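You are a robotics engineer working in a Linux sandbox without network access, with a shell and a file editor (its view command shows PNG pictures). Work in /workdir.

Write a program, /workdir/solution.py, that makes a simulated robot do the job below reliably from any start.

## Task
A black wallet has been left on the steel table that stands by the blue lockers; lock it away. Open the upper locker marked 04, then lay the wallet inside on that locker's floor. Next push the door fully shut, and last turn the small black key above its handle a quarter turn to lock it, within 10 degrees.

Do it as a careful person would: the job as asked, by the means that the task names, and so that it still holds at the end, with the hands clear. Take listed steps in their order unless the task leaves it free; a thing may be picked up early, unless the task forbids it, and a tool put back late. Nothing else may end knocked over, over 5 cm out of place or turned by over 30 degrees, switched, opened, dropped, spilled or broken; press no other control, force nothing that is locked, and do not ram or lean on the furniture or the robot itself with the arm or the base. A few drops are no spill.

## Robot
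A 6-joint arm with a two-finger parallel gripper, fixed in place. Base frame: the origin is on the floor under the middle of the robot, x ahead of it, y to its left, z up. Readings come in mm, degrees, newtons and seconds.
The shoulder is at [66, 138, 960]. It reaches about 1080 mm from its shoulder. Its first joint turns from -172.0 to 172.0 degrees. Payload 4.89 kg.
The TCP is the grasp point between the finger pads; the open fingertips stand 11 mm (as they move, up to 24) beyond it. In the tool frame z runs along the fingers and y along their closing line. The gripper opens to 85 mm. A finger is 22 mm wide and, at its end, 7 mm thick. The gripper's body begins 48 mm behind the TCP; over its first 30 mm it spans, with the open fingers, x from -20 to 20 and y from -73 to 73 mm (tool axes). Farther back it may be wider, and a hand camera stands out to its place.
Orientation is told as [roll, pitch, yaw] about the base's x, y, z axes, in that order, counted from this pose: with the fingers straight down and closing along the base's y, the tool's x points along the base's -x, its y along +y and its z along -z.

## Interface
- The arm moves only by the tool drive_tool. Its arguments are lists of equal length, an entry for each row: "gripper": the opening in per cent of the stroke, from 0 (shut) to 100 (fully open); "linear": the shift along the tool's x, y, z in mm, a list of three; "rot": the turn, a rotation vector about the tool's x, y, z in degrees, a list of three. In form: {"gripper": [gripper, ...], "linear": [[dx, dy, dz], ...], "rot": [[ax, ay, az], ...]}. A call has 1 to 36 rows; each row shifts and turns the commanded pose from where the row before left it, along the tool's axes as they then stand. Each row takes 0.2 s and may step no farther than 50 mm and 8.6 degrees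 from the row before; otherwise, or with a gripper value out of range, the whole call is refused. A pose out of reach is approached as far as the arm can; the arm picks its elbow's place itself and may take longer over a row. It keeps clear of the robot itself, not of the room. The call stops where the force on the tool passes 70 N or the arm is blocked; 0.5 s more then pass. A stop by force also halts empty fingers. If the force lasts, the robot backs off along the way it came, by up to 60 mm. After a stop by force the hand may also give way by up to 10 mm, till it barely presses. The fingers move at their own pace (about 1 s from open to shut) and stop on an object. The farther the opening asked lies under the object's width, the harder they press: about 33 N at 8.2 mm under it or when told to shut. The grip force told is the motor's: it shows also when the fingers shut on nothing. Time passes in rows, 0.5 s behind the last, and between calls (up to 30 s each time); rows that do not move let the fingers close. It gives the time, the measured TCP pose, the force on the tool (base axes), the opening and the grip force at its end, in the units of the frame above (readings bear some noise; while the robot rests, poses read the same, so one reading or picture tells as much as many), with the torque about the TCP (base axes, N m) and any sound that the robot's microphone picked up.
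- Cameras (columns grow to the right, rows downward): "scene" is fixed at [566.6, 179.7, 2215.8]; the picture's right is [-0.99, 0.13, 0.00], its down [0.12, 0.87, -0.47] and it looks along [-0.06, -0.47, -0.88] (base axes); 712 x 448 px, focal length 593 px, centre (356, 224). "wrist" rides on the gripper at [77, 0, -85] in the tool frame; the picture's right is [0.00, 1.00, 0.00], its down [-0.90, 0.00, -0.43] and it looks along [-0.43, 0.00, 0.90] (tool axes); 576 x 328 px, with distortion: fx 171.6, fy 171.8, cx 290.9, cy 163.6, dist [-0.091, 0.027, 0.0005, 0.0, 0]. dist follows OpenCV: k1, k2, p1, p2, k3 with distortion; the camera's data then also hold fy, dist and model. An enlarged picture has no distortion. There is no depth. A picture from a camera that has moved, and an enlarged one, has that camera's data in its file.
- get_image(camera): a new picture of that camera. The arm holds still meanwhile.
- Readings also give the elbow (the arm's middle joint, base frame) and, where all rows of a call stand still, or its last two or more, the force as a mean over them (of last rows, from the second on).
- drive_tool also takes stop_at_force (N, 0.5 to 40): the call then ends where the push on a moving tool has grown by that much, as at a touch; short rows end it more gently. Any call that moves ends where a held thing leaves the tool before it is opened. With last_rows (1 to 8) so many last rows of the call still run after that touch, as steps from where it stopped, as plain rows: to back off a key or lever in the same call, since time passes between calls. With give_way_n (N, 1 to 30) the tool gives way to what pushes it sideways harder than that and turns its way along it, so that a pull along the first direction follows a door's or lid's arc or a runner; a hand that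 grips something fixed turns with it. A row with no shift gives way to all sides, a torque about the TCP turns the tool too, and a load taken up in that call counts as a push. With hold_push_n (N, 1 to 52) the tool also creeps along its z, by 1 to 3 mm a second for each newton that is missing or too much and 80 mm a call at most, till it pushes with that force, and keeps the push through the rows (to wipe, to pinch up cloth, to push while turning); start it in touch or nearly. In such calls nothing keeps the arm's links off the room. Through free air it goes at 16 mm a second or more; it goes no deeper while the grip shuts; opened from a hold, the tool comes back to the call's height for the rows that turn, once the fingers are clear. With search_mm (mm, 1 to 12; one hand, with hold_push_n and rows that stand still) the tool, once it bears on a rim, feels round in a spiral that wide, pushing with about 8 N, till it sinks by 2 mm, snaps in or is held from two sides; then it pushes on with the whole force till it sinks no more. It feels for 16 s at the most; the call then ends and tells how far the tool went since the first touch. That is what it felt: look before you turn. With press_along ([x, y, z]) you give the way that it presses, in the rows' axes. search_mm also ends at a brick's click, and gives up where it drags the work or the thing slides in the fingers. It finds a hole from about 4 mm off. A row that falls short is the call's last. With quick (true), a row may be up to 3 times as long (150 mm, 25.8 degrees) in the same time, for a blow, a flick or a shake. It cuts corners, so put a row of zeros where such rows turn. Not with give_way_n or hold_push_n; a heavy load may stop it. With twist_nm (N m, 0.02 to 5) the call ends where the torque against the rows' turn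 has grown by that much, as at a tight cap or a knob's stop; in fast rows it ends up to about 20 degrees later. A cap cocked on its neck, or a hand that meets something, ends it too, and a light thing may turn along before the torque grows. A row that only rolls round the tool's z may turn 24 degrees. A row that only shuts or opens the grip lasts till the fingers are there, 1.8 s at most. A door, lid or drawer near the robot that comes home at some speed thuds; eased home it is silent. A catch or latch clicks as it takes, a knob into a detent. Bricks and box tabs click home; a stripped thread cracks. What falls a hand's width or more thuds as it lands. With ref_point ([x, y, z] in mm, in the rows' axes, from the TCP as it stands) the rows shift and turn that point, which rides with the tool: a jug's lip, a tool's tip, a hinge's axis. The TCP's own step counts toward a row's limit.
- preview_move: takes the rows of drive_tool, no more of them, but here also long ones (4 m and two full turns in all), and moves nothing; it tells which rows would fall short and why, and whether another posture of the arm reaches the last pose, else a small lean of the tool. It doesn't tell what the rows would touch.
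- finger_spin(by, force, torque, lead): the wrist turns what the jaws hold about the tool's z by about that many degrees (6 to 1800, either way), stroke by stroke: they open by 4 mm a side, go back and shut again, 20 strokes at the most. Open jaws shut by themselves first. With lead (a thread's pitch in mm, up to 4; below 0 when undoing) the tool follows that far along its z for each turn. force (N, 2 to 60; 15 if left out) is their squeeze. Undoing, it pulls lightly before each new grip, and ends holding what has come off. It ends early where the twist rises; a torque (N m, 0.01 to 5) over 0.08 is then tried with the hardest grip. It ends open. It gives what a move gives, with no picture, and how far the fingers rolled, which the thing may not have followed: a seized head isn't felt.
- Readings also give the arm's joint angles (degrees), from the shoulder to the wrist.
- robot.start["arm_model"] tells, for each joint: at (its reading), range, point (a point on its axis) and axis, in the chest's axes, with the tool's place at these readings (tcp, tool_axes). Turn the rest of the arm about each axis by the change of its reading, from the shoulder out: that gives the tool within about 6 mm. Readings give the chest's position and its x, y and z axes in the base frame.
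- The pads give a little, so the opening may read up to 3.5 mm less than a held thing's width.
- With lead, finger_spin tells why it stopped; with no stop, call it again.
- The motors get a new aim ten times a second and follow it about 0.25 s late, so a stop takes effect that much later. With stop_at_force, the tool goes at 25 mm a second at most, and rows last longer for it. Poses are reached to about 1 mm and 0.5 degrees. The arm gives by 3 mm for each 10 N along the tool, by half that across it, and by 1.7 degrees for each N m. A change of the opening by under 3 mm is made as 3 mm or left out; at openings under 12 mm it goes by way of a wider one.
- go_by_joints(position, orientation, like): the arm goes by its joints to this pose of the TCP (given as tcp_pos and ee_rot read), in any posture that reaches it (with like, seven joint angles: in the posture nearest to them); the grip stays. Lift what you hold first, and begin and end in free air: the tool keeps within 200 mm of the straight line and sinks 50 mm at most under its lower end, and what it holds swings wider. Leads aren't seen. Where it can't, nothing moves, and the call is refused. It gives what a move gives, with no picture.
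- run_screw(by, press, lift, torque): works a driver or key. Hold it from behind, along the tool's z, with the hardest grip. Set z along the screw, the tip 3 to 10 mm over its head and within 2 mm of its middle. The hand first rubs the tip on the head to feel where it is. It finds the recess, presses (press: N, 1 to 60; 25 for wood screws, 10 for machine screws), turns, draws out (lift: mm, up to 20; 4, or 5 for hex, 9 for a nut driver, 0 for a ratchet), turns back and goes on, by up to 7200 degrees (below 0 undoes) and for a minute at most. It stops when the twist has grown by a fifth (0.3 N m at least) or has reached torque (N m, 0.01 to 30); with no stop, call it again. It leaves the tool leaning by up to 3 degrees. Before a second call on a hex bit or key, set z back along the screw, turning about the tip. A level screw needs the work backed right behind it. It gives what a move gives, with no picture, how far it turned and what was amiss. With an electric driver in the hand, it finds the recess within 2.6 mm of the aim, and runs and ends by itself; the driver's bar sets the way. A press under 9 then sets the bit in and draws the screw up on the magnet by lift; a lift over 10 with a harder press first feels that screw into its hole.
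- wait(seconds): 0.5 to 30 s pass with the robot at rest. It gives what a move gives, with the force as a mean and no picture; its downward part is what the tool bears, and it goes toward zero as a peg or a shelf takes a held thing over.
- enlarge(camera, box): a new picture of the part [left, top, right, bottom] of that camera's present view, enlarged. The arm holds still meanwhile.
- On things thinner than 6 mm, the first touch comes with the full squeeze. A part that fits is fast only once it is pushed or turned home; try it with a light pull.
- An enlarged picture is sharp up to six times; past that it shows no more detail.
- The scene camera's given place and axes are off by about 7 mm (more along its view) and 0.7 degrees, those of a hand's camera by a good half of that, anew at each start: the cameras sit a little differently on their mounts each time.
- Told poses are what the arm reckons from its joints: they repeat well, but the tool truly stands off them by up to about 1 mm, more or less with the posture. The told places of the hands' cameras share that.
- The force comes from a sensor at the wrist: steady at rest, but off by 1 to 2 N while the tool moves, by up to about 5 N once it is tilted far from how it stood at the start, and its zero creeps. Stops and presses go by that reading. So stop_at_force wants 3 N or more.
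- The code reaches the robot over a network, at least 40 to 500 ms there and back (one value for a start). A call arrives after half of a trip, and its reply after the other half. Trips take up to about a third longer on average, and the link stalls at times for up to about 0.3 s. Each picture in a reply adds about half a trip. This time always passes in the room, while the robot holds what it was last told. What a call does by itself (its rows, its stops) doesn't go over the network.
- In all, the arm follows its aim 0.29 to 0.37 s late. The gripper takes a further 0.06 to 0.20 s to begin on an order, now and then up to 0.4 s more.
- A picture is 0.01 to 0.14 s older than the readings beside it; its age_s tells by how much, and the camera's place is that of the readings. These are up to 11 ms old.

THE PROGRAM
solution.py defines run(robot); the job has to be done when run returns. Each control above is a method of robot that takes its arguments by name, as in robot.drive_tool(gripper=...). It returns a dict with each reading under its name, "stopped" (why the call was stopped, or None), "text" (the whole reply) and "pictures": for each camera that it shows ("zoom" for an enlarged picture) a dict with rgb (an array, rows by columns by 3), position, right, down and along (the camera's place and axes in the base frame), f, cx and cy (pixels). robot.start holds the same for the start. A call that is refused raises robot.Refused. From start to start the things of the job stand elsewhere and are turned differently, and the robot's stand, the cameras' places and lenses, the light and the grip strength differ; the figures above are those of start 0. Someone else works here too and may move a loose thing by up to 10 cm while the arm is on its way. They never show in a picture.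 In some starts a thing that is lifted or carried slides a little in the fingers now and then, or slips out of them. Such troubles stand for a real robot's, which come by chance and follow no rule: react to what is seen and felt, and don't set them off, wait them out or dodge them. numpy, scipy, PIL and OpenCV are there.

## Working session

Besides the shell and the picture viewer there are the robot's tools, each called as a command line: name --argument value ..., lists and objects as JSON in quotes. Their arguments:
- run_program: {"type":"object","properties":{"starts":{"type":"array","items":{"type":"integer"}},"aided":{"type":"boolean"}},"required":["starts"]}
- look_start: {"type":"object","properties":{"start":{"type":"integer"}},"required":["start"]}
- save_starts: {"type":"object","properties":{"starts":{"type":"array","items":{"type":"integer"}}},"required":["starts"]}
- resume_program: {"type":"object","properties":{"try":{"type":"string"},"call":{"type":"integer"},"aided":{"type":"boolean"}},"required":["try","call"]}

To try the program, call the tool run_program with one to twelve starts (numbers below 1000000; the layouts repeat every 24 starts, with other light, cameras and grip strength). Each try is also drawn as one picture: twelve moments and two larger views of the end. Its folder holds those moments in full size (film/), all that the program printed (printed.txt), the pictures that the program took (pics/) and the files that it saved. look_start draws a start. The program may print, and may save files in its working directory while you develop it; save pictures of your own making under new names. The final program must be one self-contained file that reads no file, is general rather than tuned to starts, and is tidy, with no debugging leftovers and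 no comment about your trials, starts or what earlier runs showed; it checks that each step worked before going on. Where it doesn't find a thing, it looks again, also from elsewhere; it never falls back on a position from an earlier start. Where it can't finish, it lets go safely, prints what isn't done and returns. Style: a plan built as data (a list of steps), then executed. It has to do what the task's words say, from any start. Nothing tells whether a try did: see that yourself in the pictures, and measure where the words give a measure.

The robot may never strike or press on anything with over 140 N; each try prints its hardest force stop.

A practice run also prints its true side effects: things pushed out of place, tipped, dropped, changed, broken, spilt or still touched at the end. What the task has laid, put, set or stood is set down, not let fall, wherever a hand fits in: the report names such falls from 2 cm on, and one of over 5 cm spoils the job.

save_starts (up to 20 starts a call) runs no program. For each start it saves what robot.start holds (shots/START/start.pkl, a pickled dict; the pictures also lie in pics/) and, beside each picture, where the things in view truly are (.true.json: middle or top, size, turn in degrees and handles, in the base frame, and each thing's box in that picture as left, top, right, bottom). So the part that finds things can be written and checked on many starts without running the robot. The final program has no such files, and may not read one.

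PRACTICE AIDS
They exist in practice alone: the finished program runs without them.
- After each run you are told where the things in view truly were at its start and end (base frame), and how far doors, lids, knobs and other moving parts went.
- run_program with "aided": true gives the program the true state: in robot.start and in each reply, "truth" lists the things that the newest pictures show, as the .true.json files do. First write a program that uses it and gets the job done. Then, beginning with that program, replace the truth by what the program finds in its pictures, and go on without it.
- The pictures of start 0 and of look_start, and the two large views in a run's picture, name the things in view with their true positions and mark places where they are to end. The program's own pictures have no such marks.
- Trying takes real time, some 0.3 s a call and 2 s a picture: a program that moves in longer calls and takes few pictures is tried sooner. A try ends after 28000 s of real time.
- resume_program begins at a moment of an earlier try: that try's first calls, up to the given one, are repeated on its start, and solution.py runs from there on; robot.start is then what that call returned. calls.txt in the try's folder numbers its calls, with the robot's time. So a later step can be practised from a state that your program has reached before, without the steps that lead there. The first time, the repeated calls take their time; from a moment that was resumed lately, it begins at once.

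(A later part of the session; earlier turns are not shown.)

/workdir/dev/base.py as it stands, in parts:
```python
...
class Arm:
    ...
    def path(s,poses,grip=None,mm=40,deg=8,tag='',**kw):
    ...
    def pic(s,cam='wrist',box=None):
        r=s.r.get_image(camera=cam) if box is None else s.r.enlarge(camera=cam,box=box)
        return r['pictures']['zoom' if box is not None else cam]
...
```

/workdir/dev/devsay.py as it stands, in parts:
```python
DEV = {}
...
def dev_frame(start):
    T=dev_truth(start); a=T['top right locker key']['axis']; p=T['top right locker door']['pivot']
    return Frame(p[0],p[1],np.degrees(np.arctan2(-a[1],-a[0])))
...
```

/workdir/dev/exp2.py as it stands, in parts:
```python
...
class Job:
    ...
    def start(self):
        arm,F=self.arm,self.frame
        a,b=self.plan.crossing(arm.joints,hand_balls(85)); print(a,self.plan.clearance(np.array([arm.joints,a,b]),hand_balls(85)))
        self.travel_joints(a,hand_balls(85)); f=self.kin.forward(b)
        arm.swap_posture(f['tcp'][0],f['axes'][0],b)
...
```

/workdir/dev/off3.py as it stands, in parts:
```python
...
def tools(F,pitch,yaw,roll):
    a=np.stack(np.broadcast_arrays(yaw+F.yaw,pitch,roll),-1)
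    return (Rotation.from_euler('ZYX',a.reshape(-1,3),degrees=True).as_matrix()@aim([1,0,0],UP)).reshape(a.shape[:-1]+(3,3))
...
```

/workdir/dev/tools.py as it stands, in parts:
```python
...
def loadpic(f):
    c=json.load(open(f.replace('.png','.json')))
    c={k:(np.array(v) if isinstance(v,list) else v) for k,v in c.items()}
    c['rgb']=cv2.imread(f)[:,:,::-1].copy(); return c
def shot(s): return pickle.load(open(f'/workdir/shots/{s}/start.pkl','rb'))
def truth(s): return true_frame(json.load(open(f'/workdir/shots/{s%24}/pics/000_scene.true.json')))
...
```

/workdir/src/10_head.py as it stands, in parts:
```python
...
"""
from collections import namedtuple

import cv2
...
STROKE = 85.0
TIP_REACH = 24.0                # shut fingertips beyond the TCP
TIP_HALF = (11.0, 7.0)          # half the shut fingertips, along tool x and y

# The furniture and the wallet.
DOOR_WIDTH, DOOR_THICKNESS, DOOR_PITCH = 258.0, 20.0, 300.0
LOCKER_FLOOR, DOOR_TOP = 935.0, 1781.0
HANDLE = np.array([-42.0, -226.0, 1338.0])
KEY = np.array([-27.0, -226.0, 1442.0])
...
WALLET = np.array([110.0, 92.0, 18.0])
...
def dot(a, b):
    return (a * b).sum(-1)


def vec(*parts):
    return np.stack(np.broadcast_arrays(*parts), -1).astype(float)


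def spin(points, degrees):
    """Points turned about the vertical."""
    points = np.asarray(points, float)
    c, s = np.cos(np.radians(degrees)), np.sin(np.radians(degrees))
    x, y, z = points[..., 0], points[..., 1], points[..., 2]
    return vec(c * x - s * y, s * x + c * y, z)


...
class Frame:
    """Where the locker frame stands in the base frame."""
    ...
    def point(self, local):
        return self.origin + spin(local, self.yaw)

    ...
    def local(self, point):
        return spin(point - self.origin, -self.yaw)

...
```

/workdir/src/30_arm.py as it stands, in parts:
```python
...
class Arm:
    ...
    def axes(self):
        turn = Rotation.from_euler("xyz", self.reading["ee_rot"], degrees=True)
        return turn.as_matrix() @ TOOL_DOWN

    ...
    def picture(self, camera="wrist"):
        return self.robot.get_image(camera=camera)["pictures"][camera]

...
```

View /tmp/m2.png

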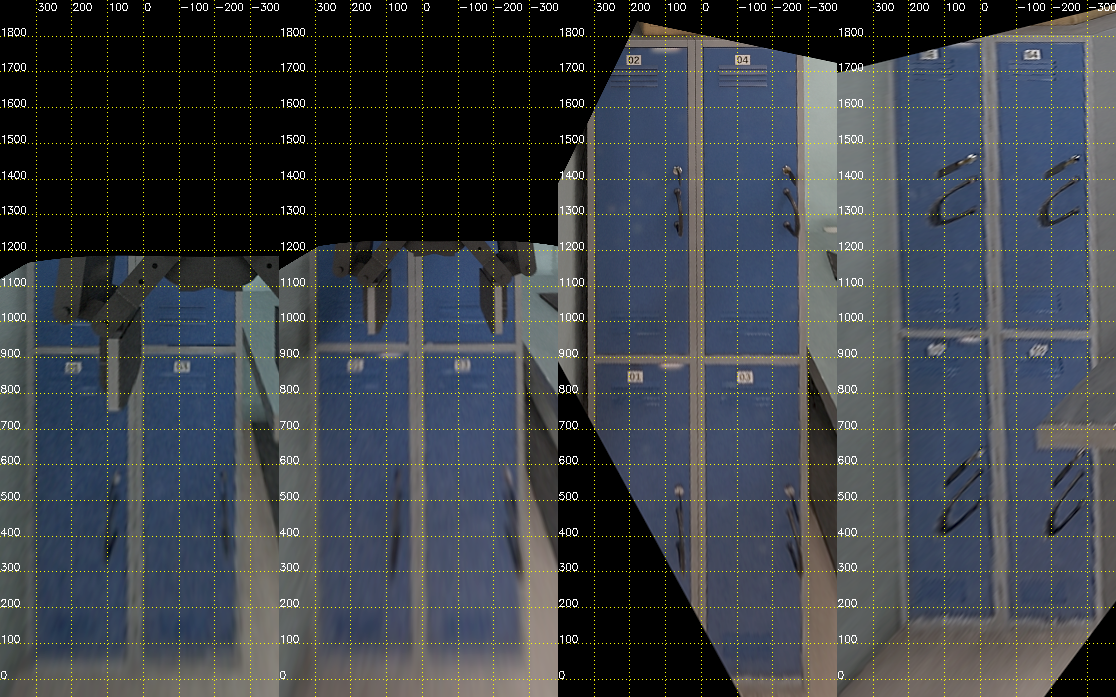

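```bash
cd /workdir && cat > src/25_sight.py <<'E'
# ---------------------------------------------------------------- sight

class View:
    """A picture and its camera; parts of the hand, given by corners, are masked."""

    def __init__(self, picture, hand_parts=()):
        self.rgb = np.asarray(picture["rgb"], np.float32)
        self.position = np.array(picture["position"], float)
        self.axes = np.stack([picture[name] for name in ("right", "down", "along")], 1)
        self.focal = np.array([picture["f"], picture.get("fy", picture["f"])])
        self.centre = np.array([picture["cx"], picture["cy"]])
        self.dist = picture.get("dist", np.zeros(5))
        self.clear = np.ones(self.rgb.shape[:2], np.float32)
        for corners in hand_parts:
            cv2.fillConvexPoly(self.clear, cv2.convexHull(np.int32(self.pixels(corners))), 0)

    def remounted(self, error):
        """The same picture, its camera shifted and turned by an error of the mount."""
        view = copy.copy(self)
        view.position = self.position + self.axes @ error[:3]
        view.axes = self.axes @ Rotation.from_rotvec(error[3:], degrees=True).as_matrix()
        return view

    def pixels(self, points):
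        seen = (points - self.position) @ self.axes
        x, y = (np.clip(seen[..., i] / np.maximum(seen[..., 2], 1e-3), -4, 4) for i in (0, 1))
        k1, k2, p1, p2, k3 = self.dist
        r2 = x * x + y * y
        scale = 1 + r2 * (k1 + r2 * (k2 + r2 * k3))
        bent = vec(x * scale + 2 * p1 * x * y + p2 * (r2 + 2 * x * x),
                   y * scale + 2 * p2 * x * y + p1 * (r2 + 2 * y * y))
        return self.centre + self.focal * bent

    def read(self, image, pixels):
        """An image's values at pixels, and whether the room shows there."""
        at = [pixels[..., 1], pixels[..., 0]]
        return (ndimage.map_coordinates(image, at, order=1, mode="nearest"),
                ndimage.map_coordinates(self.clear, at, order=1) > 0.99)

    def blue_rays(self, columns):
        """A fan of rays, and for each from -1 to 1 whether it meets door blue."""
        half = 1.15 * self.centre / self.focal
        step = 2 * half[0] / columns
        x, y = np.meshgrid(*(np.arange(-h, h, step) for h in half))
        rays = vec(x, y, 1).reshape(-1, 3) @ self.axes.T
        red, green, blue = cv2.GaussianBlur(self.rgb, (0, 0), 1).transpose(2, 0, 1)
        share = (blue - np.maximum(red, green)) / (blue + 15)
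        values, clear = self.read(share, self.pixels(self.position + rays))
        return rays[clear], np.clip((values[clear] - 0.24) / 0.08, -1, 1)


def hand_parts(tcp, axes, opening):
    """Corners of the fingers, their links and the palm."""
    gap, tip = opening / 2, TIP_REACH - 13 * (opening / STROKE) ** 2
    outlines = [[(-45, -40, 22), (45, -40, 22), (-45, -70, 22), (45, -70, 22)]]
    for s in (-1, 1):
        outlines += [[(s * (gap - 3), tip + 4, 13), (s * (gap + 11), tip + 4, 13),
                      (s * (gap - 3), tip - 45, 13), (s * (gap + 20), tip - 45, 13)],
                     [(s * (gap - 5), tip - 33, 19), (s * (gap + 28), tip - 33, 19),
                      (s * (gap / 2 + 62), -62, 19), (0, -70, 19)]]
    return [tcp + np.array([(x, y, z) for y, z, half in outline for x in (-half, half)]) @ axes.T
            for outline in outlines]


def meets_door(origin, rays, door, depth=0.0):
    """Which rays, in the locker frame, meet the door's rectangle at that depth."""
    (right, left), (bottom, top) = door
    with np.errstate(divide="ignore", invalid="ignore"):
        far = (depth - origin[0]) / rays[:, 0]
        y, z = origin[1] + far * rays[:, 1], origin[2] + far * rays[:, 2]
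    return (far > 0) & (right < y) & (y < left) & (bottom < z) & (z < top)


def find_lockers(views):
    """The frame in which the four doors best cover the blue, and how well (up to 1)."""
    fans = [(view.position, *view.blue_rays(110)) for view in views]
    bins = np.arange(-2500, 2500, 5.0)
    across = np.arange(-400, 401, 5.0)
    pattern = 1.0 * np.any([(y[0] < across) & (across < y[1]) for y, _ in DOORS], 0)

    def best_along(yaw, depth):
        votes = np.zeros(len(bins))
        for position, rays, blue in fans:
            origin, turned = spin(position, -yaw), spin(rays, -yaw)
            if origin[0] < depth:
                far = (depth - origin[0]) / np.maximum(turned[:, 0], 1e-6)
                y, z = origin[1] + far * turned[:, 1], origin[2] + far * turned[:, 2]
                on = np.any([(low < z) & (z < high) for _, (low, high) in DOORS[::2]], 0)
                on &= np.abs(y) < bins[-1]
                votes += np.bincount(np.int32((y[on] - bins[0]) / 5 + 0.5), blue[on], len(bins))
        cover = np.correlate(votes, pattern, "same")
        return cover.max(), yaw, depth, bins[cover.argmax()]

    found = sorted(best_along(yaw, depth) for yaw in range(-180, 180, 6)
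                   for depth in range(250, 1400, 25))[-4:]
    for turn, shift in ((2.0, 12.0), (0.7, 4.0)):
        found = sorted(best_along(yaw + turn * i, depth + shift * k) for _, yaw, depth, _ in found
                       for i in range(-3, 4) for k in range(-3, 4))[-2:]
    cover, yaw, depth, side = found[-1]
    all_blue = sum(np.maximum(blue, 0).sum() for _, _, blue in fans)
    return Frame(*spin([depth, side, 0], yaw)[:2], yaw), cover / max(all_blue, 300)


def door_rims():
    """Points on the rims of the doors, and the way off the door at each."""
    points, ways = [], []
    for (right, left), (bottom, top) in DOORS:
        for y, way in ((right, -1), (left, 1)):
            points += [(0, y, z) for z in np.arange(bottom + 20, top - 10, 12)]
            ways += [(0, way, 0)] * (len(points) - len(ways))
        for z, way in ((bottom, -1), (top, 1)):
            points += [(0, y, z) for y in np.arange(right + 20, left - 10, 12)]
            ways += [(0, 0, way)] * (len(points) - len(ways))
    return np.array(points, float), np.array(ways, float)


def rim_sightings(view, frame, reach):
    """Rim points, the pixels where the blue ends near them, and the rims' normals."""
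    points, ways = door_rims()
    at, off, along = (view.pixels(frame.point(points + step))
                      for step in (0, ways, np.cross(ways, [1, 0, 0])))
    normal = (along - at)[:, ::-1] * [1, -1]
    normal /= np.linalg.norm(normal, axis=1, keepdims=True) + 1e-9
    sharpness = dot(off - at, normal)
    normal *= np.sign(sharpness)[:, None]
    steps = np.arange(-reach - 3, reach + 3.1, 0.5)
    tint = cv2.GaussianBlur(view.rgb[..., 2] - view.rgb[..., :2].mean(2), (0, 0), 0.8)
    profile, clear = view.read(tint, at[:, None] + steps[:, None] * normal[:, None])
    drop = np.maximum(profile[:, :-1] - profile[:, 1:], 0)
    peak = drop[:, 6:-6].argmax(1) + 6
    near = drop * (np.abs(np.arange(drop.shape[1]) - peak[:, None]) <= 5)
    offset = near ** 2 @ (steps[:-1] + 0.25) / ((near ** 2).sum(1) + 1e-9)
    good = clear.all(1) & (np.abs(sharpness) > 0.25) & (near.sum(1) > 15)
    return points[good], (at + offset[:, None] * normal)[good], normal[good]


def fit_lockers(views, frame, touches=()):
    """The frame and the error of the camera's mount that fit wrist views of the doors
    and points felt on them; also how many rim points agree."""
    guess = np.r_[frame.origin[:2], frame.yaw, np.zeros(6)]
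    for reach in (16, 8, 4, 3):
        sightings = [rim_sightings(view.remounted(guess[3:]), Frame(*guess[:3]), reach)
                     for view in views]

        def rim_misses(x):
            return np.concatenate([
                dot(view.remounted(x[3:]).pixels(Frame(*x[:3]).point(points)) - pixels, normals)
                for view, (points, pixels, normals) in zip(views, sightings)])

        def misses(x):
            rims = rim_misses(x)
            felt = [Frame(*x[:3]).local(point)[0] / 0.1 for point in touches]
            return np.r_[rims / np.sqrt(1 + (8 * rims / reach) ** 2), felt, x[3:] / MOUNT_PLAY]

        guess = optimize.least_squares(misses, guess, x_scale=np.r_[3, 3, 0.5, MOUNT_PLAY]).x
    return Frame(*guess[:3]), guess[3:], int((np.abs(rim_misses(guess)) < 1).sum())


def door_angle(view, frame):
    """How far door 04 stands open."""
    rays, blue = view.blue_rays(220)
    origin, rays = frame.local(view.position), spin(rays, -frame.yaw)
    others = np.any([meets_door(origin, rays, door) for door in DOORS[1:]], 0)
    angles, cover = np.arange(0, 108.0), []
    for opened in angles:
        faces = [meets_door(spin(origin, opened), spin(rays, opened), DOORS[0], depth)
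                 for depth in (0, DOOR_THICKNESS)]
        cover.append(blue[others | faces[0] | faces[1]].sum())
    return angles[np.argmax(cover)]


Sighting = namedtuple("Sighting", "centre yaw match")


def match_wallet(view, frame, floor, region, scale, yaws):
    """The best fit of the wallet's dark outline with its centre in a region of a floor."""
    xs, ys = (np.arange(low - 85, high + 85, scale) for low, high in region)
    height = floor + WALLET[2] / 2
    light = np.log(cv2.GaussianBlur(view.rgb.mean(2), (0, 0), 0.7) + 8)
    flat, clear = view.read(light, view.pixels(frame.point(vec(xs[:, None], ys, height))))
    slope = np.gradient(cv2.GaussianBlur(flat, (0, 0), 1.5), scale)
    clear = np.float32(ndimage.binary_erosion(clear, iterations=2))
    slope = [np.float32(part * clear / (np.hypot(*slope) + 0.025)) for part in slope]
    eye = frame.local(view.position)
    smear = (np.mean(region, 1) - eye[:2]) / (eye[2] - height) * WALLET[2] / 3
    rim, best = int(85 / scale), Sighting(None, 0.0, -1.0)
    for yaw in yaws:
        kernels = np.zeros((3, 2 * rim + 1, 2 * rim + 1), np.float32)
        for side in range(4):
            out, along = spin([[1, 0, 0], [0, 1, 0]], yaw + 90 * side)[:, :2]
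            depth, half = WALLET[side % 2] / 2 + abs(smear @ out), WALLET[1 - side % 2] / 2 - 8
            line = depth * out + np.arange(-half, half, 0.5)[:, None] * along
            i, k = np.int32(np.round(line / scale) + rim).T
            for kernel, weight in zip(kernels, (*out, 1)):
                np.add.at(kernel, (i, k), weight)
        along_x, along_y, shown = (cv2.filter2D(image, -1, kernel)[rim:-rim, rim:-rim]
                                   for image, kernel in zip((*slope, clear), kernels))
        match = (along_x + along_y) / np.maximum(shown, 0.6 * kernels[2].sum())
        i, k = np.unravel_index(match.argmax(), match.shape)
        if match[i, k] > best.match:
            best = Sighting(vec(xs[rim + i], ys[rim + k], height), yaw, match[i, k])
    return best


def find_wallet(view, frame, floor, region):
    """Where the wallet lies in a region of a floor, or None."""
    rough = match_wallet(view, frame, floor, region, 2.5, range(0, 180, 6))
    near = [(middle - 16, middle + 16) for middle in rough.centre[:2]]
    fine = match_wallet(view, frame, floor, near, 1.0, range(0, 180, 3))
    dev_wallet(view, frame, rough, fine)  # DEV
    return fine if fine.match > 0.4 else None


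E
python3 - <<'E'
import re
p='/workdir/src/10_head.py'; s=open(p).read()
s=s.replace('from collections import namedtuple\n','import copy\nfrom collections import namedtuple\n')
s=s.replace('''TIP_HALF = (11.0, 7.0)          # half the shut fingertips, along tool x and y
''','''TIP_HALF = (11.0, 7.0)          # half the shut fingertips, along tool x and y
MOUNT_PLAY = np.array([3, 3, 3, 0.3, 0.3, 0.3])     # of its camera: shift and turn
''')
s=s.replace('''HANDLE = np''','''DOORS = [((left - DOOR_WIDTH, left), heights)       # y and z of each; 04 comes first
         for heights in ((LOCKER_FLOOR, DOOR_TOP), (69.0, 915.0)) for left in (0, DOOR_PITCH)]
HANDLE = np''')
open(p,'w').write(s)
E
cat > dev/lib.py <<'E'
import sys,glob,json,pickle,time; sys.path.insert(0,'/workdir/dev')
import numpy as np,cv2
import tools
src=''.join(open(f).read() for f in sorted(glob.glob('/workdir/src/*.py')))+open('/workdir/dev/devsay.py').read()
exec(compile(src,'src','exec'),globals())
def tframe(s):
    F,_=tools.truth(s); return Frame(F.o[0],F.o[1],45*round(F.yaw/45))
CAMR=np.array([[0,1,0],[-.903,0,-.4298],[-.4298,0,.903]]).T
def wview(pic,opening):
    A=np.stack([pic[k] for k in('right','down','along')],1)@CAMR.T
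    return View(pic,hand_parts(pic['position']-A@[77,0,-85],A,opening))
def ferr(F,T,at=(0,-226,0)):
    return np.round(np.r_[(T.local(F.point(np.array(at,float)))-at)[:2],F.yaw-T.yaw],2)
def dev_wallet(*a): pass
E
cat > /tmp/t1.py <<'E'
import sys; sys.path.insert(0,'/workdir/dev')
from lib import *
for s in map(int,sys.argv[1:]):
    st=tools.shot(s); T=tframe(s); t=time.time()
    w=wview(st['pictures']['wrist'],85); sc=View(st['pictures']['scene'])
    F,q=find_lockers([w,sc]); F2,q2=find_lockers([w]); F3,m,n=fit_lockers([w],F)
    print(s,'both',ferr(F,T),'%.2f'%q,'wrist',ferr(F2,T),'%.2f'%q2,'fit',ferr(F3,T),n,'%.1fs'%(time.time()-t))
E
(python3 /tmp/t1.py $(seq 0 19) > /tmp/d1.txt 2>&1 & python3 /tmp/t1.py $(seq 20 39) > /tmp/d2.txt 2>&1; wait); cat /tmp/d1.txt /tmp/d2.txt
```

```text
0 both [ 8.25 -1.8   2.4 ] 0.78 wrist [-0.19  5.39 -3.7 ] 0.87 fit [ 5.88 -0.18  2.28] 46 2.9s
1 both [-15.46  16.91  -4.6 ] 0.79 wrist [-5. -3.  0.] 0.92 fit [ 0.55 -6.33  1.85] 63 2.6s
2 both [-6.67 13.66 -2.  ] 0.90 wrist [-10.07  -6.17  -0.7 ] 0.59 fit [27.54 19.06  4.73] 36 3.0s
3 both [-6.84 -0.61 -0.7 ] 0.95 wrist [-3.78  4.36 -0.7 ] 0.67 fit [ 53.17 -13.68 -26.47] 21 3.1s
4 both [-3.77  9.13  1.  ] 0.93 wrist [ 5.26 -4.64 -1.  ] 0.96 fit [ 5.49 -5.96  0.11] 64 3.0s
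5 both [13.47 -0.29 -1.  ] 0.90 wrist [ 2.68  2.77 -1.6 ] 0.97 fit [ 6.99 -0.27  2.33] 78 2.4s
6 both [-10.36  18.15  -3.4 ] 0.62 wrist [7. 2. 0.] 0.87 fit [ 3.87 -1.61  0.14] 74 2.5s
7 both [-7.31 10.33 -7.3 ] 0.72 wrist [ 7. -3.  0.] 0.87 fit [49.03  3.26 13.36] 61 2.5s
8 both [-5.93 12.96 -1.4 ] 0.81 wrist [7. 2. 0.] 0.93 fit [ 3.4  -2.24  0.62] 66 2.4s
9 both [-24.07  15.94 -20.9 ] 0.79 wrist [ 6.52 -4.24 -0.9 ] 0.91 fit [ 6.42 -7.15  2.38] 60 2.6s
10 both [-6.3  -7.78 -3.  ] 0.87 wrist [-3.96 -7.7  -1.7 ] 0.96 fit [  1.43 -10.9   -0.27] 66 2.6s
11 both [-12.01  -5.15   1.  ] 0.94 wrist [-0.91 -1.66 -1.1 ] 0.95 fit [ 5.02 -6.36  2.72] 59 2.5s
12 both [-7.96  7.41 -3.4 ] 0.53 wrist [-8.23 -1.2  -0.7 ] 0.58 fit [-376.05   92.54  -26.28] 17 2.5s
13 both [-3.35 10.   -1.  ] 0.80 wrist [ 1.82  7.8  -1.6 ] 0.94 fit [3.09 2.5  2.96] 80 2.4s
14 both [ 0.47 -0.06 -1.  ] 0.90 wrist [-3.52  0.01 -1.  ] 0.96 fit [-0.04 -2.42  2.46] 79 2.4s
15 both [10.26 -4.73 -1.  ] 0.88 wrist [15.93 -3.94 -3.  ] 0.95 fit [10.9  -7.58 -0.36] 62 2.5s
16 both [ 4.97 -1.01 -1.  ] 0.89 wrist [ 3.81  0.29 -0.9 ] 0.95 fit [ 5.29 -3.96  2.86] 71 2.5s
17 both [-4.26  8.47 -0.3 ] 0.90 wrist [ 5.07  1.72 -1.7 ] 0.94 fit [ 3.89 -0.07  1.84] 91 2.4s
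18 both [4.23 9.27 1.  ] 0.92 wrist [ 7.62 11.97 -1.7 ] 0.89 fit [9.16 6.59 0.58] 59 2.6s
19 both [ 9.84  1.37 -1.7 ] 0.87 wrist [17.56 -7.46  1.7 ] 0.94 fit [10.9  -5.49  0.99] 74 2.6s
20 both [-6.   -2.37  1.  ] 0.86 wrist [16.19  9.89 -2.4 ] 0.38 fit [141.28 -20.26   8.72] 5 2.9s
21 both [-1.25 -9.71 -1.  ] 0.84 wrist [1011.16 -462.72  -45.  ] 0.30 fit [6.78 2.78 2.23] 55 3.1s
22 both [ 5.97 16.86 -1.7 ] 0.83 wrist [-4.51 10.11 -3.6 ] 0.90 fit [2.45 3.98 1.7 ] 54 3.4s
23 both [-12.1   25.54 -28.3 ] 0.78 wrist [ 5.66  8.71 -2.4 ] 0.92 fit [7.27 2.59 2.82] 65 3.0s
24 both [-0.08  8.86  1.7 ] 0.91 wrist [ 1.86  9.04 -5.  ] 0.90 fit [11.62 -0.85  2.56] 43 2.7s
25 both [31. 22.  0.] 0.62 wrist [-4.  2.  0.] 0.86 fit [-0.28 -6.37  1.71] 64 2.6s
26 both [4. 7. 0.] 0.91 wrist [11.91 15.47  0.7 ] 0.59 fit [22.86 16.03  3.46] 35 2.5s
27 both [-1. -3.  0.] 0.82 wrist [-1. -3.  0.] 0.83 fit [112.77  26.24  23.2 ] 21 3.0s
28 both [ 9.35  0.29 -1.  ] 0.94 wrist [ 1.25 -1.11 -2.4 ] 0.93 fit [ 1.85 -4.11 -0.14] 65 2.6s
29 both [-1.   6.7 -1.7] 0.84 wrist [10.84  1.34 -1.7 ] 0.95 fit [ 8.93 -2.21  1.9 ] 85 2.7s
30 both [ 0.33 -0.09 -0.7 ] 0.69 wrist [-5.96  8.96 -1.3 ] 0.82 fit [-0.34  1.12 -0.1 ] 66 2.6s
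31 both [8. 2. 0.] 0.88 wrist [4. 7. 0.] 0.95 fit [24.94  2.34  8.41] 62 2.6s
32 both [-6. -3.  0.] 0.84 wrist [-5.  2.  0.] 0.96 fit [-3.23 -0.09  0.31] 63 2.7s
33 both [11.75 -5.62 -1.  ] 0.90 wrist [ 3.25 -2.81 -0.4 ] 0.96 fit [ 1.5  -2.52 -0.11] 59 2.4s
34 both [  9.4  -10.91  -1.1 ] 0.90 wrist [17.5  -6.07 -1.1 ] 0.94 fit [ 6.88 -5.89 -0.61] 65 2.4s
35 both [ 2.84 -0.46 -1.  ] 0.91 wrist [11.35 -7.52  0.4 ] 0.95 fit [10.67 -6.47  3.83] 59 2.5s
36 both [9.64 3.89 1.4 ] 0.94 wrist [-8.53 -5.02 -0.6 ] 0.52 fit [-361.9    82.2   -50.74] 2 2.8s
37 both [ 5.47 -0.15 -1.  ] 0.83 wrist [-2.97  4.82  1.1 ] 0.94 fit [-7.5   3.8   4.48] 77 3.0s
38 both [-8.53  7.11 -0.4 ] 0.82 wrist [-2.52 -0.01 -1.  ] 0.93 fit [ 1.54 -2.05  3.52] 79 2.5s
39 both [-19.41 -11.14   1.  ] 0.91 wrist [ 1.95 -3.21 -3.  ] 0.94 fit [ 7.44 -7.56  0.27] 64 2.3s
```

```bash
cd /workdir && cat > /tmp/t2.py <<'E'
import sys; sys.path.insert(0,'/workdir/dev')
from lib import *
ims=[]
def show(v):
    im=(255*(v.rgb[...,::-1]/255)**.6).astype(np.uint8).copy()
    r,g,b=cv2.GaussianBlur(v.rgb,(0,0),1).transpose(2,0,1); sh=(b-np.maximum(r,g))/(b+15)
    for m,c in ((v.clear<.5,(0,255,255)),(sh>.24,(0,0,255))):
        cs,_=cv2.findContours(m.astype(np.uint8),cv2.RETR_LIST,cv2.CHAIN_APPROX_NONE); cv2.drawContours(im,cs,-1,c,1)
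    return im
for s in (20,21,12,3): ims.append(show(wview(tools.shot(s)['pictures']['wrist'],85)))
for n,o in (('012',45),('021',0),('035',0),('046',17),('071',85)): ims.append(show(wview(tools.loadpic(f'runs/010_start4/pics/{n}_wrist.png'),o)))
cv2.imwrite('/tmp/m2.png',np.vstack([np.hstack(ims[i:i+3]) for i in (0,3,6)]))
E
python3 /tmp/t2.py; python3 - <<'E'
import pickle,numpy as np
print({tuple(np.round(pickle.load(open(f'/workdir/shots/{s}/start.pkl','rb'))['tcp_pos'],-1)) for s in range(24)})
E
```

```text
{(np.float64(500.0), np.float64(50.0), np.float64(1230.0)), (np.float64(510.0), np.float64(100.0), np.float64(1230.0)), (np.float64(510.0), np.float64(160.0), np.float64(1230.0)), (np.float64(510.0), np.float64(90.0), np.float64(1230.0)), (np.float64(500.0), np.float64(30.0), np.float64(1230.0)), (np.float64(510.0), np.float64(80.0), np.float64(1230.0)), (np.float64(380.0), np.float64(200.0), np.float64(1230.0)), (np.float64(510.0), np.float64(70.0), np.float64(1230.0)), (np.float64(380.0), np.float64(180.0), np.float64(1230.0)), (np.float64(510.0), np.float64(110.0), np.float64(1230.0)), (np.float64(500.0), np.float64(40.0), np.float64(1230.0)), (np.float64(510.0), np.float64(130.0), np.float64(1230.0))}
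```

View /tmp/m2.png

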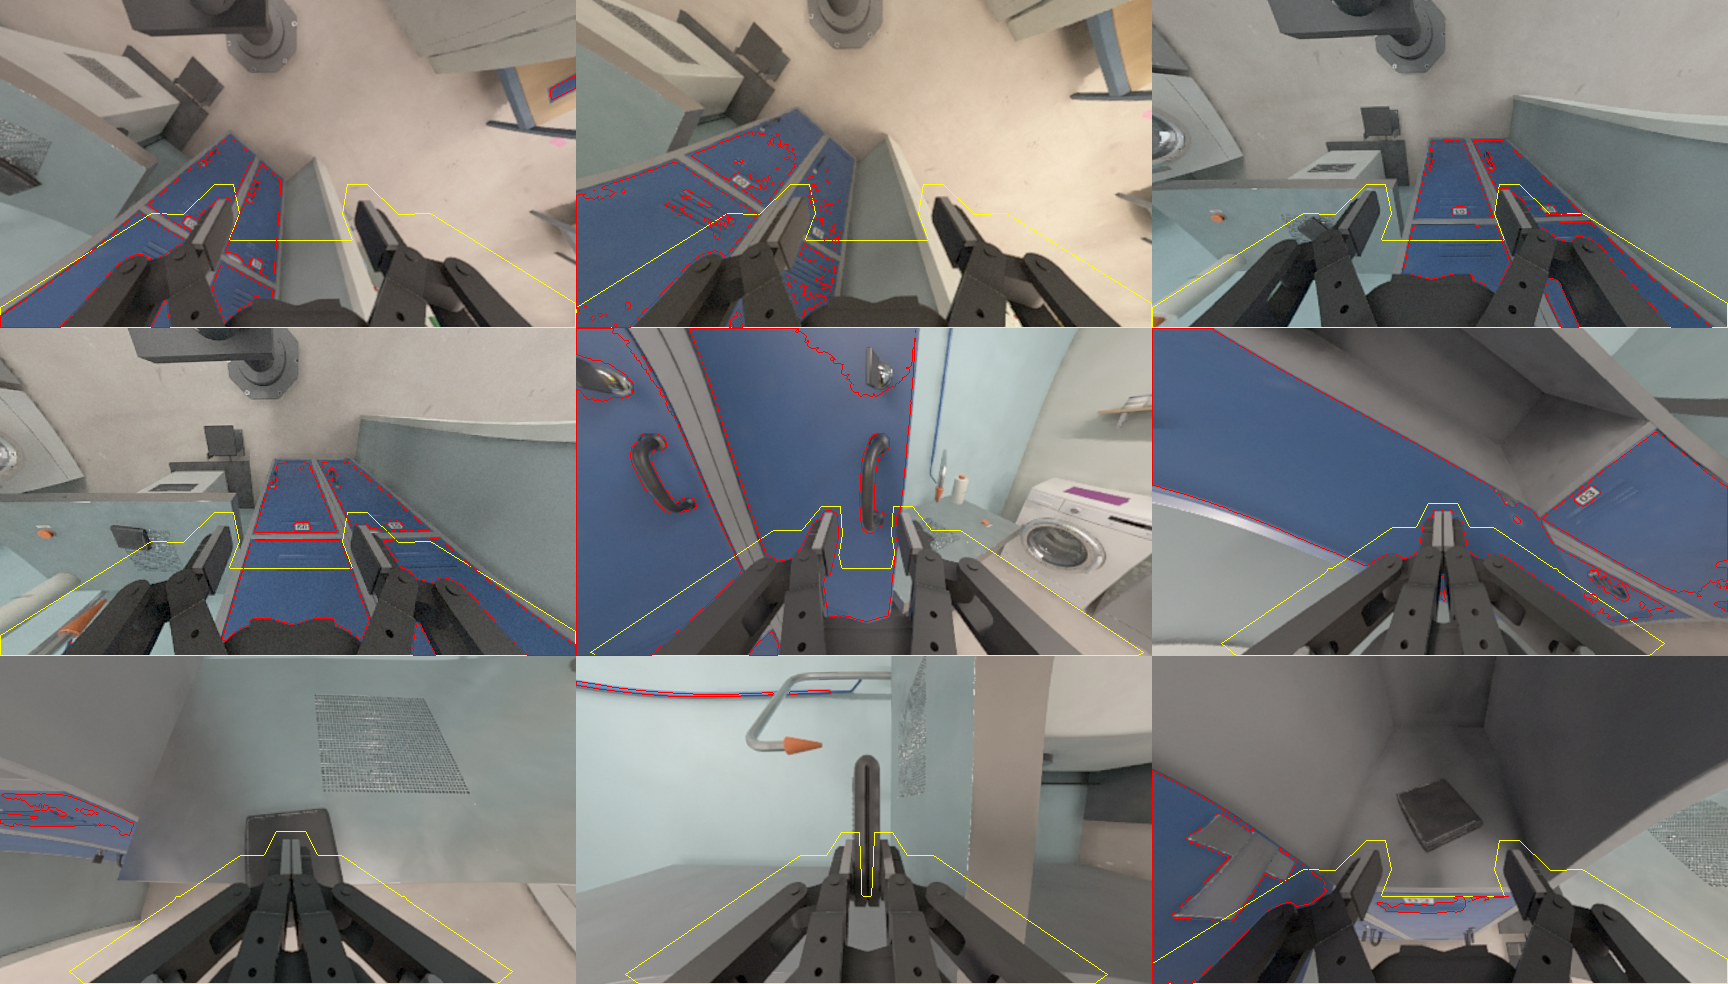

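```bash
cd /workdir && cat > /tmp/t3.py <<'E'
import sys; sys.path.insert(0,'/workdir/dev')
from lib import *
ims=[]
def flat(pic):
    v=View(pic); A=v.axes@CAMR.T; t=v.position-A@[77,0,-85]
    ys=np.arange(-90,90,.4); zs=np.arange(40,-90,-.4)
    P=t+vec(12,ys[None],zs[:,None])@A.T; uv=v.pixels(P).astype(np.float32)
    im=cv2.remap((255*(v.rgb[...,::-1]/255)**.5).astype(np.uint8),uv[...,0],uv[...,1],1)
    for g in range(-80,90,20):
        x=int((g+90)/.4); im[::4,x]=(0,255,255); cv2.putText(im,str(g),(x,10),0,.35,(0,0,255))
    for g in range(20,-90,-20):
        y=int((40-g)/.4); im[y,::4]=(0,255,255); cv2.putText(im,str(g),(0,y),0,.35,(0,0,255))
    return im
for s in (20,12,3): ims.append(flat(tools.shot(s)['pictures']['wrist']))
for n in ('012','046','035'): ims.append(flat(tools.loadpic(f'runs/010_start4/pics/{n}_wrist.png')))
cv2.imwrite('/tmp/m2.png',np.vstack([np.hstack(ims[i:i+3]) for i in (0,3)]))
E
python3 /tmp/t3.py
```

```text
(no output)
```

View /tmp/m2.png

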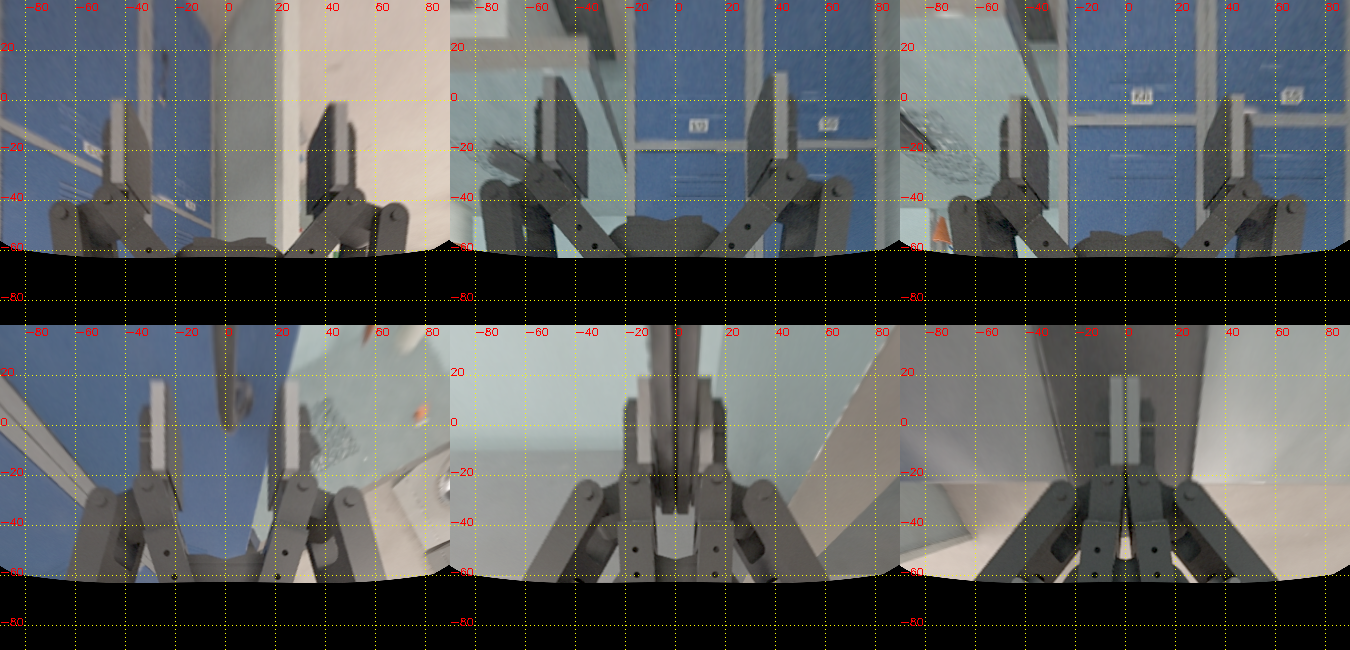

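```bash
cd /workdir && python3 - <<'E'
p='/workdir/src/25_sight.py'; s=open(p).read()
a=s.index('class View:'); b=s.index('    def remounted')
s=s[:a]+'''class View:
    """A picture and its camera."""

    def __init__(self, picture):
        self.rgb = np.asarray(picture["rgb"], np.float32)
        self.position = np.array(picture["position"], float)
        self.axes = np.stack([picture[name] for name in ("right", "down", "along")], 1)
        self.focal = np.array([picture["f"], picture.get("fy", picture["f"])])
        self.centre = np.array([picture["cx"], picture["cy"]])
        self.dist = picture.get("dist", np.zeros(5))
        self.clear = np.ones(self.rgb.shape[:2], np.float32)

    def masked(self, tcp, axes, opening):
        """Marks the part of the picture that the hand fills."""
        gap, tip = opening / 2, TIP_REACH - 16 * (opening / STROKE) ** 2
        half = np.array([(0.7 * gap - 2, -47), (0.7 * gap - 2, tip - 18), (gap - 3, tip + 2),
                         (gap + 10, tip + 2), (gap + 15, tip - 12), (gap + 15, tip - 39),
                         (gap + 33, tip - 41), (gap / 4 + 72, -68)])
        y, z = np.vstack([half, half[::-1] * [-1, 1]]).T
        cv2.fillPoly(self.clear, [np.int32(self.pixels(tcp + vec(12, y, z) @ axes.T))], 0)
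        return self

'''+s[b:]
a=s.index('def hand_parts'); b=s.index('def meets_door'); s=s[:a]+s[b:]
s=s.replace('''        values, clear = self.read(share, self.pixels(self.position + rays))
        return rays[clear], np.clip((values[clear] - 0.24) / 0.08, -1, 1)
''','''        pixels = self.pixels(self.position + rays)
        values, clear = self.read(share, pixels)
        inside = ((0 <= pixels) & (pixels < share.shape[::-1])).all(1)
        return rays[inside], np.clip((values - 0.17) / 0.06, -1.0 * clear, 1)[inside]
''')
open(p,'w').write(s)
p='/workdir/dev/lib.py'; s=open(p).read()
s=s.replace("View(pic,hand_parts(pic['position']-A@[77,0,-85],A,opening))","View(pic).masked(pic['position']-A@[77,0,-85],A,opening)")
open(p,'w').write(s)
E
cat > /tmp/t1.py <<'E'
import sys; sys.path.insert(0,'/workdir/dev')
from lib import *
for s in map(int,sys.argv[1:]):
    st=tools.shot(s); T=tframe(s); t=time.time()
    w=wview(st['pictures']['wrist'],85); sc=View(st['pictures']['scene'])
    F2,q2=find_lockers([w])
    print(s,ferr(F2,T),'%.2f'%q2,end=' | ')
E
(python3 /tmp/t1.py $(seq 0 19) > /tmp/d1.txt 2>&1 & python3 /tmp/t1.py $(seq 20 39) > /tmp/d2.txt 2>&1; wait); cat /tmp/d1.txt /tmp/d2.txt
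```

```text
0 [ 4.59  3.25 -0.3 ] 0.96 | 1 [-5. -3.  0.] 0.98 | 2 [-10.07  -6.17  -0.7 ] 0.96 | 3 [-1.  2.  0.] 0.99 | 4 [ 0.75 -2.45 -0.4 ] 0.98 | 5 [ 4.44  2.02 -0.4 ] 0.98 | 6 [ 2.43  0.9  -0.6 ] 0.98 | 7 [ 0. -3.  0.] 0.98 | 8 [-1.  2.  0.] 0.98 | 9 [ 4.25 -2.82 -0.4 ] 0.96 | 10 [-4.96 -7.67 -1.7 ] 0.96 | 11 [-0.75 -2.78 -0.4 ] 0.98 | 12 [-5.  2.  0.] 0.98 | 13 [ 0.56  4.94 -1.  ] 0.97 | 14 [-4.52  0.02 -1.  ] 0.98 | 15 [11.26 -4.74 -1.  ] 0.98 | 16 [ 0.75 -2.02 -0.3 ] 0.98 | 17 [ 0.8   2.26 -0.4 ] 0.98 | 18 [ 5.97 10.9   0.3 ] 0.98 | 19 [10.31 -4.58  0.3 ] 0.97 | 20 [10.55  0.82  1.7 ] 0.97 | 21 [8.15 4.13 1.  ] 0.96 | 22 [ 4.5   3.52 -0.3 ] 0.97 | 23 [4.32 4.27 1.  ] 0.98 | 24 [9.56 0.98 0.3 ] 0.96 | 25 [-4. -3.  0.] 0.97 | 26 [ 4. 12.  0.] 0.96 | 27 [-6.    0.47 -0.6 ] 0.99 | 28 [-0.25 -2.44 -0.4 ] 0.98 | 29 [ 8.47 -0.2  -1.  ] 0.98 | 30 [-1.  2.  0.] 0.95 | 31 [5.92 5.37 0.7 ] 0.97 | 32 [-5.  2.  0.] 0.97 | 33 [ 0.01 -1.51 -0.3 ] 0.97 | 34 [12.48 -6.32 -0.3 ] 0.97 | 35 [ 2.55 -3.86  0.3 ] 0.97 | 36 [-9. -3.  0.] 0.97 | 37 [-9.74  5.31  0.3 ] 0.97 | 38 [-2.52 -0.01 -1.  ] 0.97 | 39 [ 5.85 -7.9   0.4 ] 0.98 | 
```

```bash
cd /workdir && grep TRUTH runs/010_start4/printed.txt | sed 's/top right locker //g' | cut -c1-150 | head -18; cat > /tmp/t4.py <<'E'
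import sys; sys.path.insert(0,'/workdir/dev')
from lib import *
T=tframe(4); L=lambda n,o: wview(tools.loadpic(f'runs/010_start4/pics/{n}_wrist.png'),o)
G=Frame(T.origin[0]+8,T.origin[1]-7,T.yaw+1.5)
for vs in ([L('000',85),L('088',0),L('090',35),L('115',35),L('117',35)],[L('088',0),L('115',35),L('117',35)]):
    t=time.time(); F,m,n=fit_lockers(vs,G,[T.point([0,-150,1200.])]); print(ferr(F,T),np.round(m,2),n,time.time()-t)
for n,o in (('000',85),('012',45),('017',0),('021',0),('071',85),('076',0),('081',0),('088',0)): print(n,door_angle(L(n,o).remounted(m),T),end='; ')
print()
import lib
lib.dev_wallet=lambda v,f,r,fi: print('  ',np.round(r.centre),r.yaw,'%.2f'%r.match,np.round(fi.centre,1),fi.yaw,'%.2f'%fi.match)
for n,o,fl,reg in (('026',85,880,[(-110,320),(-1080,-330)]),('035',0,880,[(-110,320),(-1080,-330)]),('069',0,935,[(0,350),(-220,-40)]),('071',85,935,[(0,350),(-220,-40)]),('071',85,880,[(-110,320),(-1080,-330)]),('021',0,935,[(0,350),(-220,-40)])):
    t=time.time(); print(n,end=''); find_wallet(L(n,o).remounted(m),T,fl,reg)
print(time.time()-t)
E
python3 /tmp/t4.py
```

```text
   TRUTH {'door': (45.1,), 'wallet': ([124.0, -573.0, 889.0], np.float64(3.0), 0), 'key': (0.0,)}
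   TRUTH {'door': (45.1,), 'wallet': ([124.0, -573.0, 889.0], np.float64(3.0), 0), 'key': (0.0,)}
   TRUTH {'door': (86.6,), 'wallet': ([124.0, -573.0, 889.0], np.float64(3.0), 0), 'key': (0.0,)}
   TRUTH {'door': (86.6,), 'wallet': ([124.0, -573.0, 889.0], np.float64(3.0), 0), 'key': (0.0,)}
   TRUTH {'door': (86.6,), 'wallet': ([-71.0, -508.0, 889.0], np.float64(7.0), 0), 'key': (0.0,)}
   TRUTH {'door': (86.6,), 'wallet': ([-71.0, -508.0, 889.0], np.float64(7.0), 0), 'key': (0.0,)}
   TRUTH {'door': (86.6,), 'wallet': ([-71.0, -508.0, 889.0], np.float64(7.0), 0), 'key': (0.0,)}
   TRUTH {'door': (86.6,), 'wallet': ([-71.0, -508.0, 889.0], np.float64(7.0), 0), 'key': (0.0,)}
   TRUTH {'door': (86.6,), 'wallet': ([-71.0, -508.0, 963.0], np.float64(7.0), 0), 'key': (0.0,)}
   TRUTH {'door': (86.6,), 'wallet': ([24.0, -134.0, 968.0], np.float64(27.0), 0), 'key': (0.0,)}
   TRUTH {'door': (86.6,), 'wallet': ([25.0, -135.0, 944.0], np.float64(27.0), 0), 'key': (0.0,)}
   TRUTH {'door': (86.6,), 'wallet': ([25.0, -135.0, 944.0], np.float64(27.0), 0), 'key': (0.0,)}
   TRUTH {'door': (86.6,), 'wallet': ([25.0, -135.0, 944.0], np.float64(27.0), 0), 'key': (0.0,), 'bottom right locker key': (0.0,)}
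   TRUTH {'door': (86.6,), 'wallet': ([112.0, -130.0, 944.0], np.float64(29.0), 0), 'key': (0.0,)}
   TRUTH {'door': (86.6,), 'wallet': ([112.0, -130.0, 944.0], np.float64(29.0), 0), 'key': (0.0,)}
   TRUTH {'door': (86.6,), 'wallet': ([112.0, -130.0, 944.0], np.float64(29.0), 0), 'key': (0.0,)}
   TRUTH {'door': (0.0,), 'wallet': ([112.0, -130.0, 944.0], np.float64(29.0), 0), 'key': (0.0,)}
   TRUTH {'door': (-0.0,), 'wallet': ([112.0, -130.0, 944.0], np.float64(29.0), 0), 'key': (0.0,)}
[-0.23  1.96 -0.18] [ 0.9   1.76  2.65 -0.02  0.21 -0.15] 308 1.239015817642212
[0.36 3.07 0.28] [-0.14 -0.4   0.82 -0.23  0.03 -0.04] 181 0.8521249294281006
000 0.0; 012 56.0; 017 45.0; 021 84.0; 071 105.0; 076 7.0; 081 28.0; 088 22.0; 
026   [ 128. -572.  889.] 0 0.64 [ 126.5 -572.5  889. ] 3 0.74
035   [ -70. -508.  889.] 6 0.59 [ -66.  -509.5  889. ] 6 0.78
069   [ 125. -115.  944.] 132 0.38 [ 127. -125.  944.] 33 0.43
071   [ 115. -128.  944.] 30 0.66 [ 115.  -129.5  944. ] 30 0.78
071   [  55. -595.  889.] 0 0.26 [  58. -592.  889.] 0 0.40
021   [  80. -220.  944.] 72 0.24 [  87. -236.  944.] 162 0.37
1.6071579456329346
```

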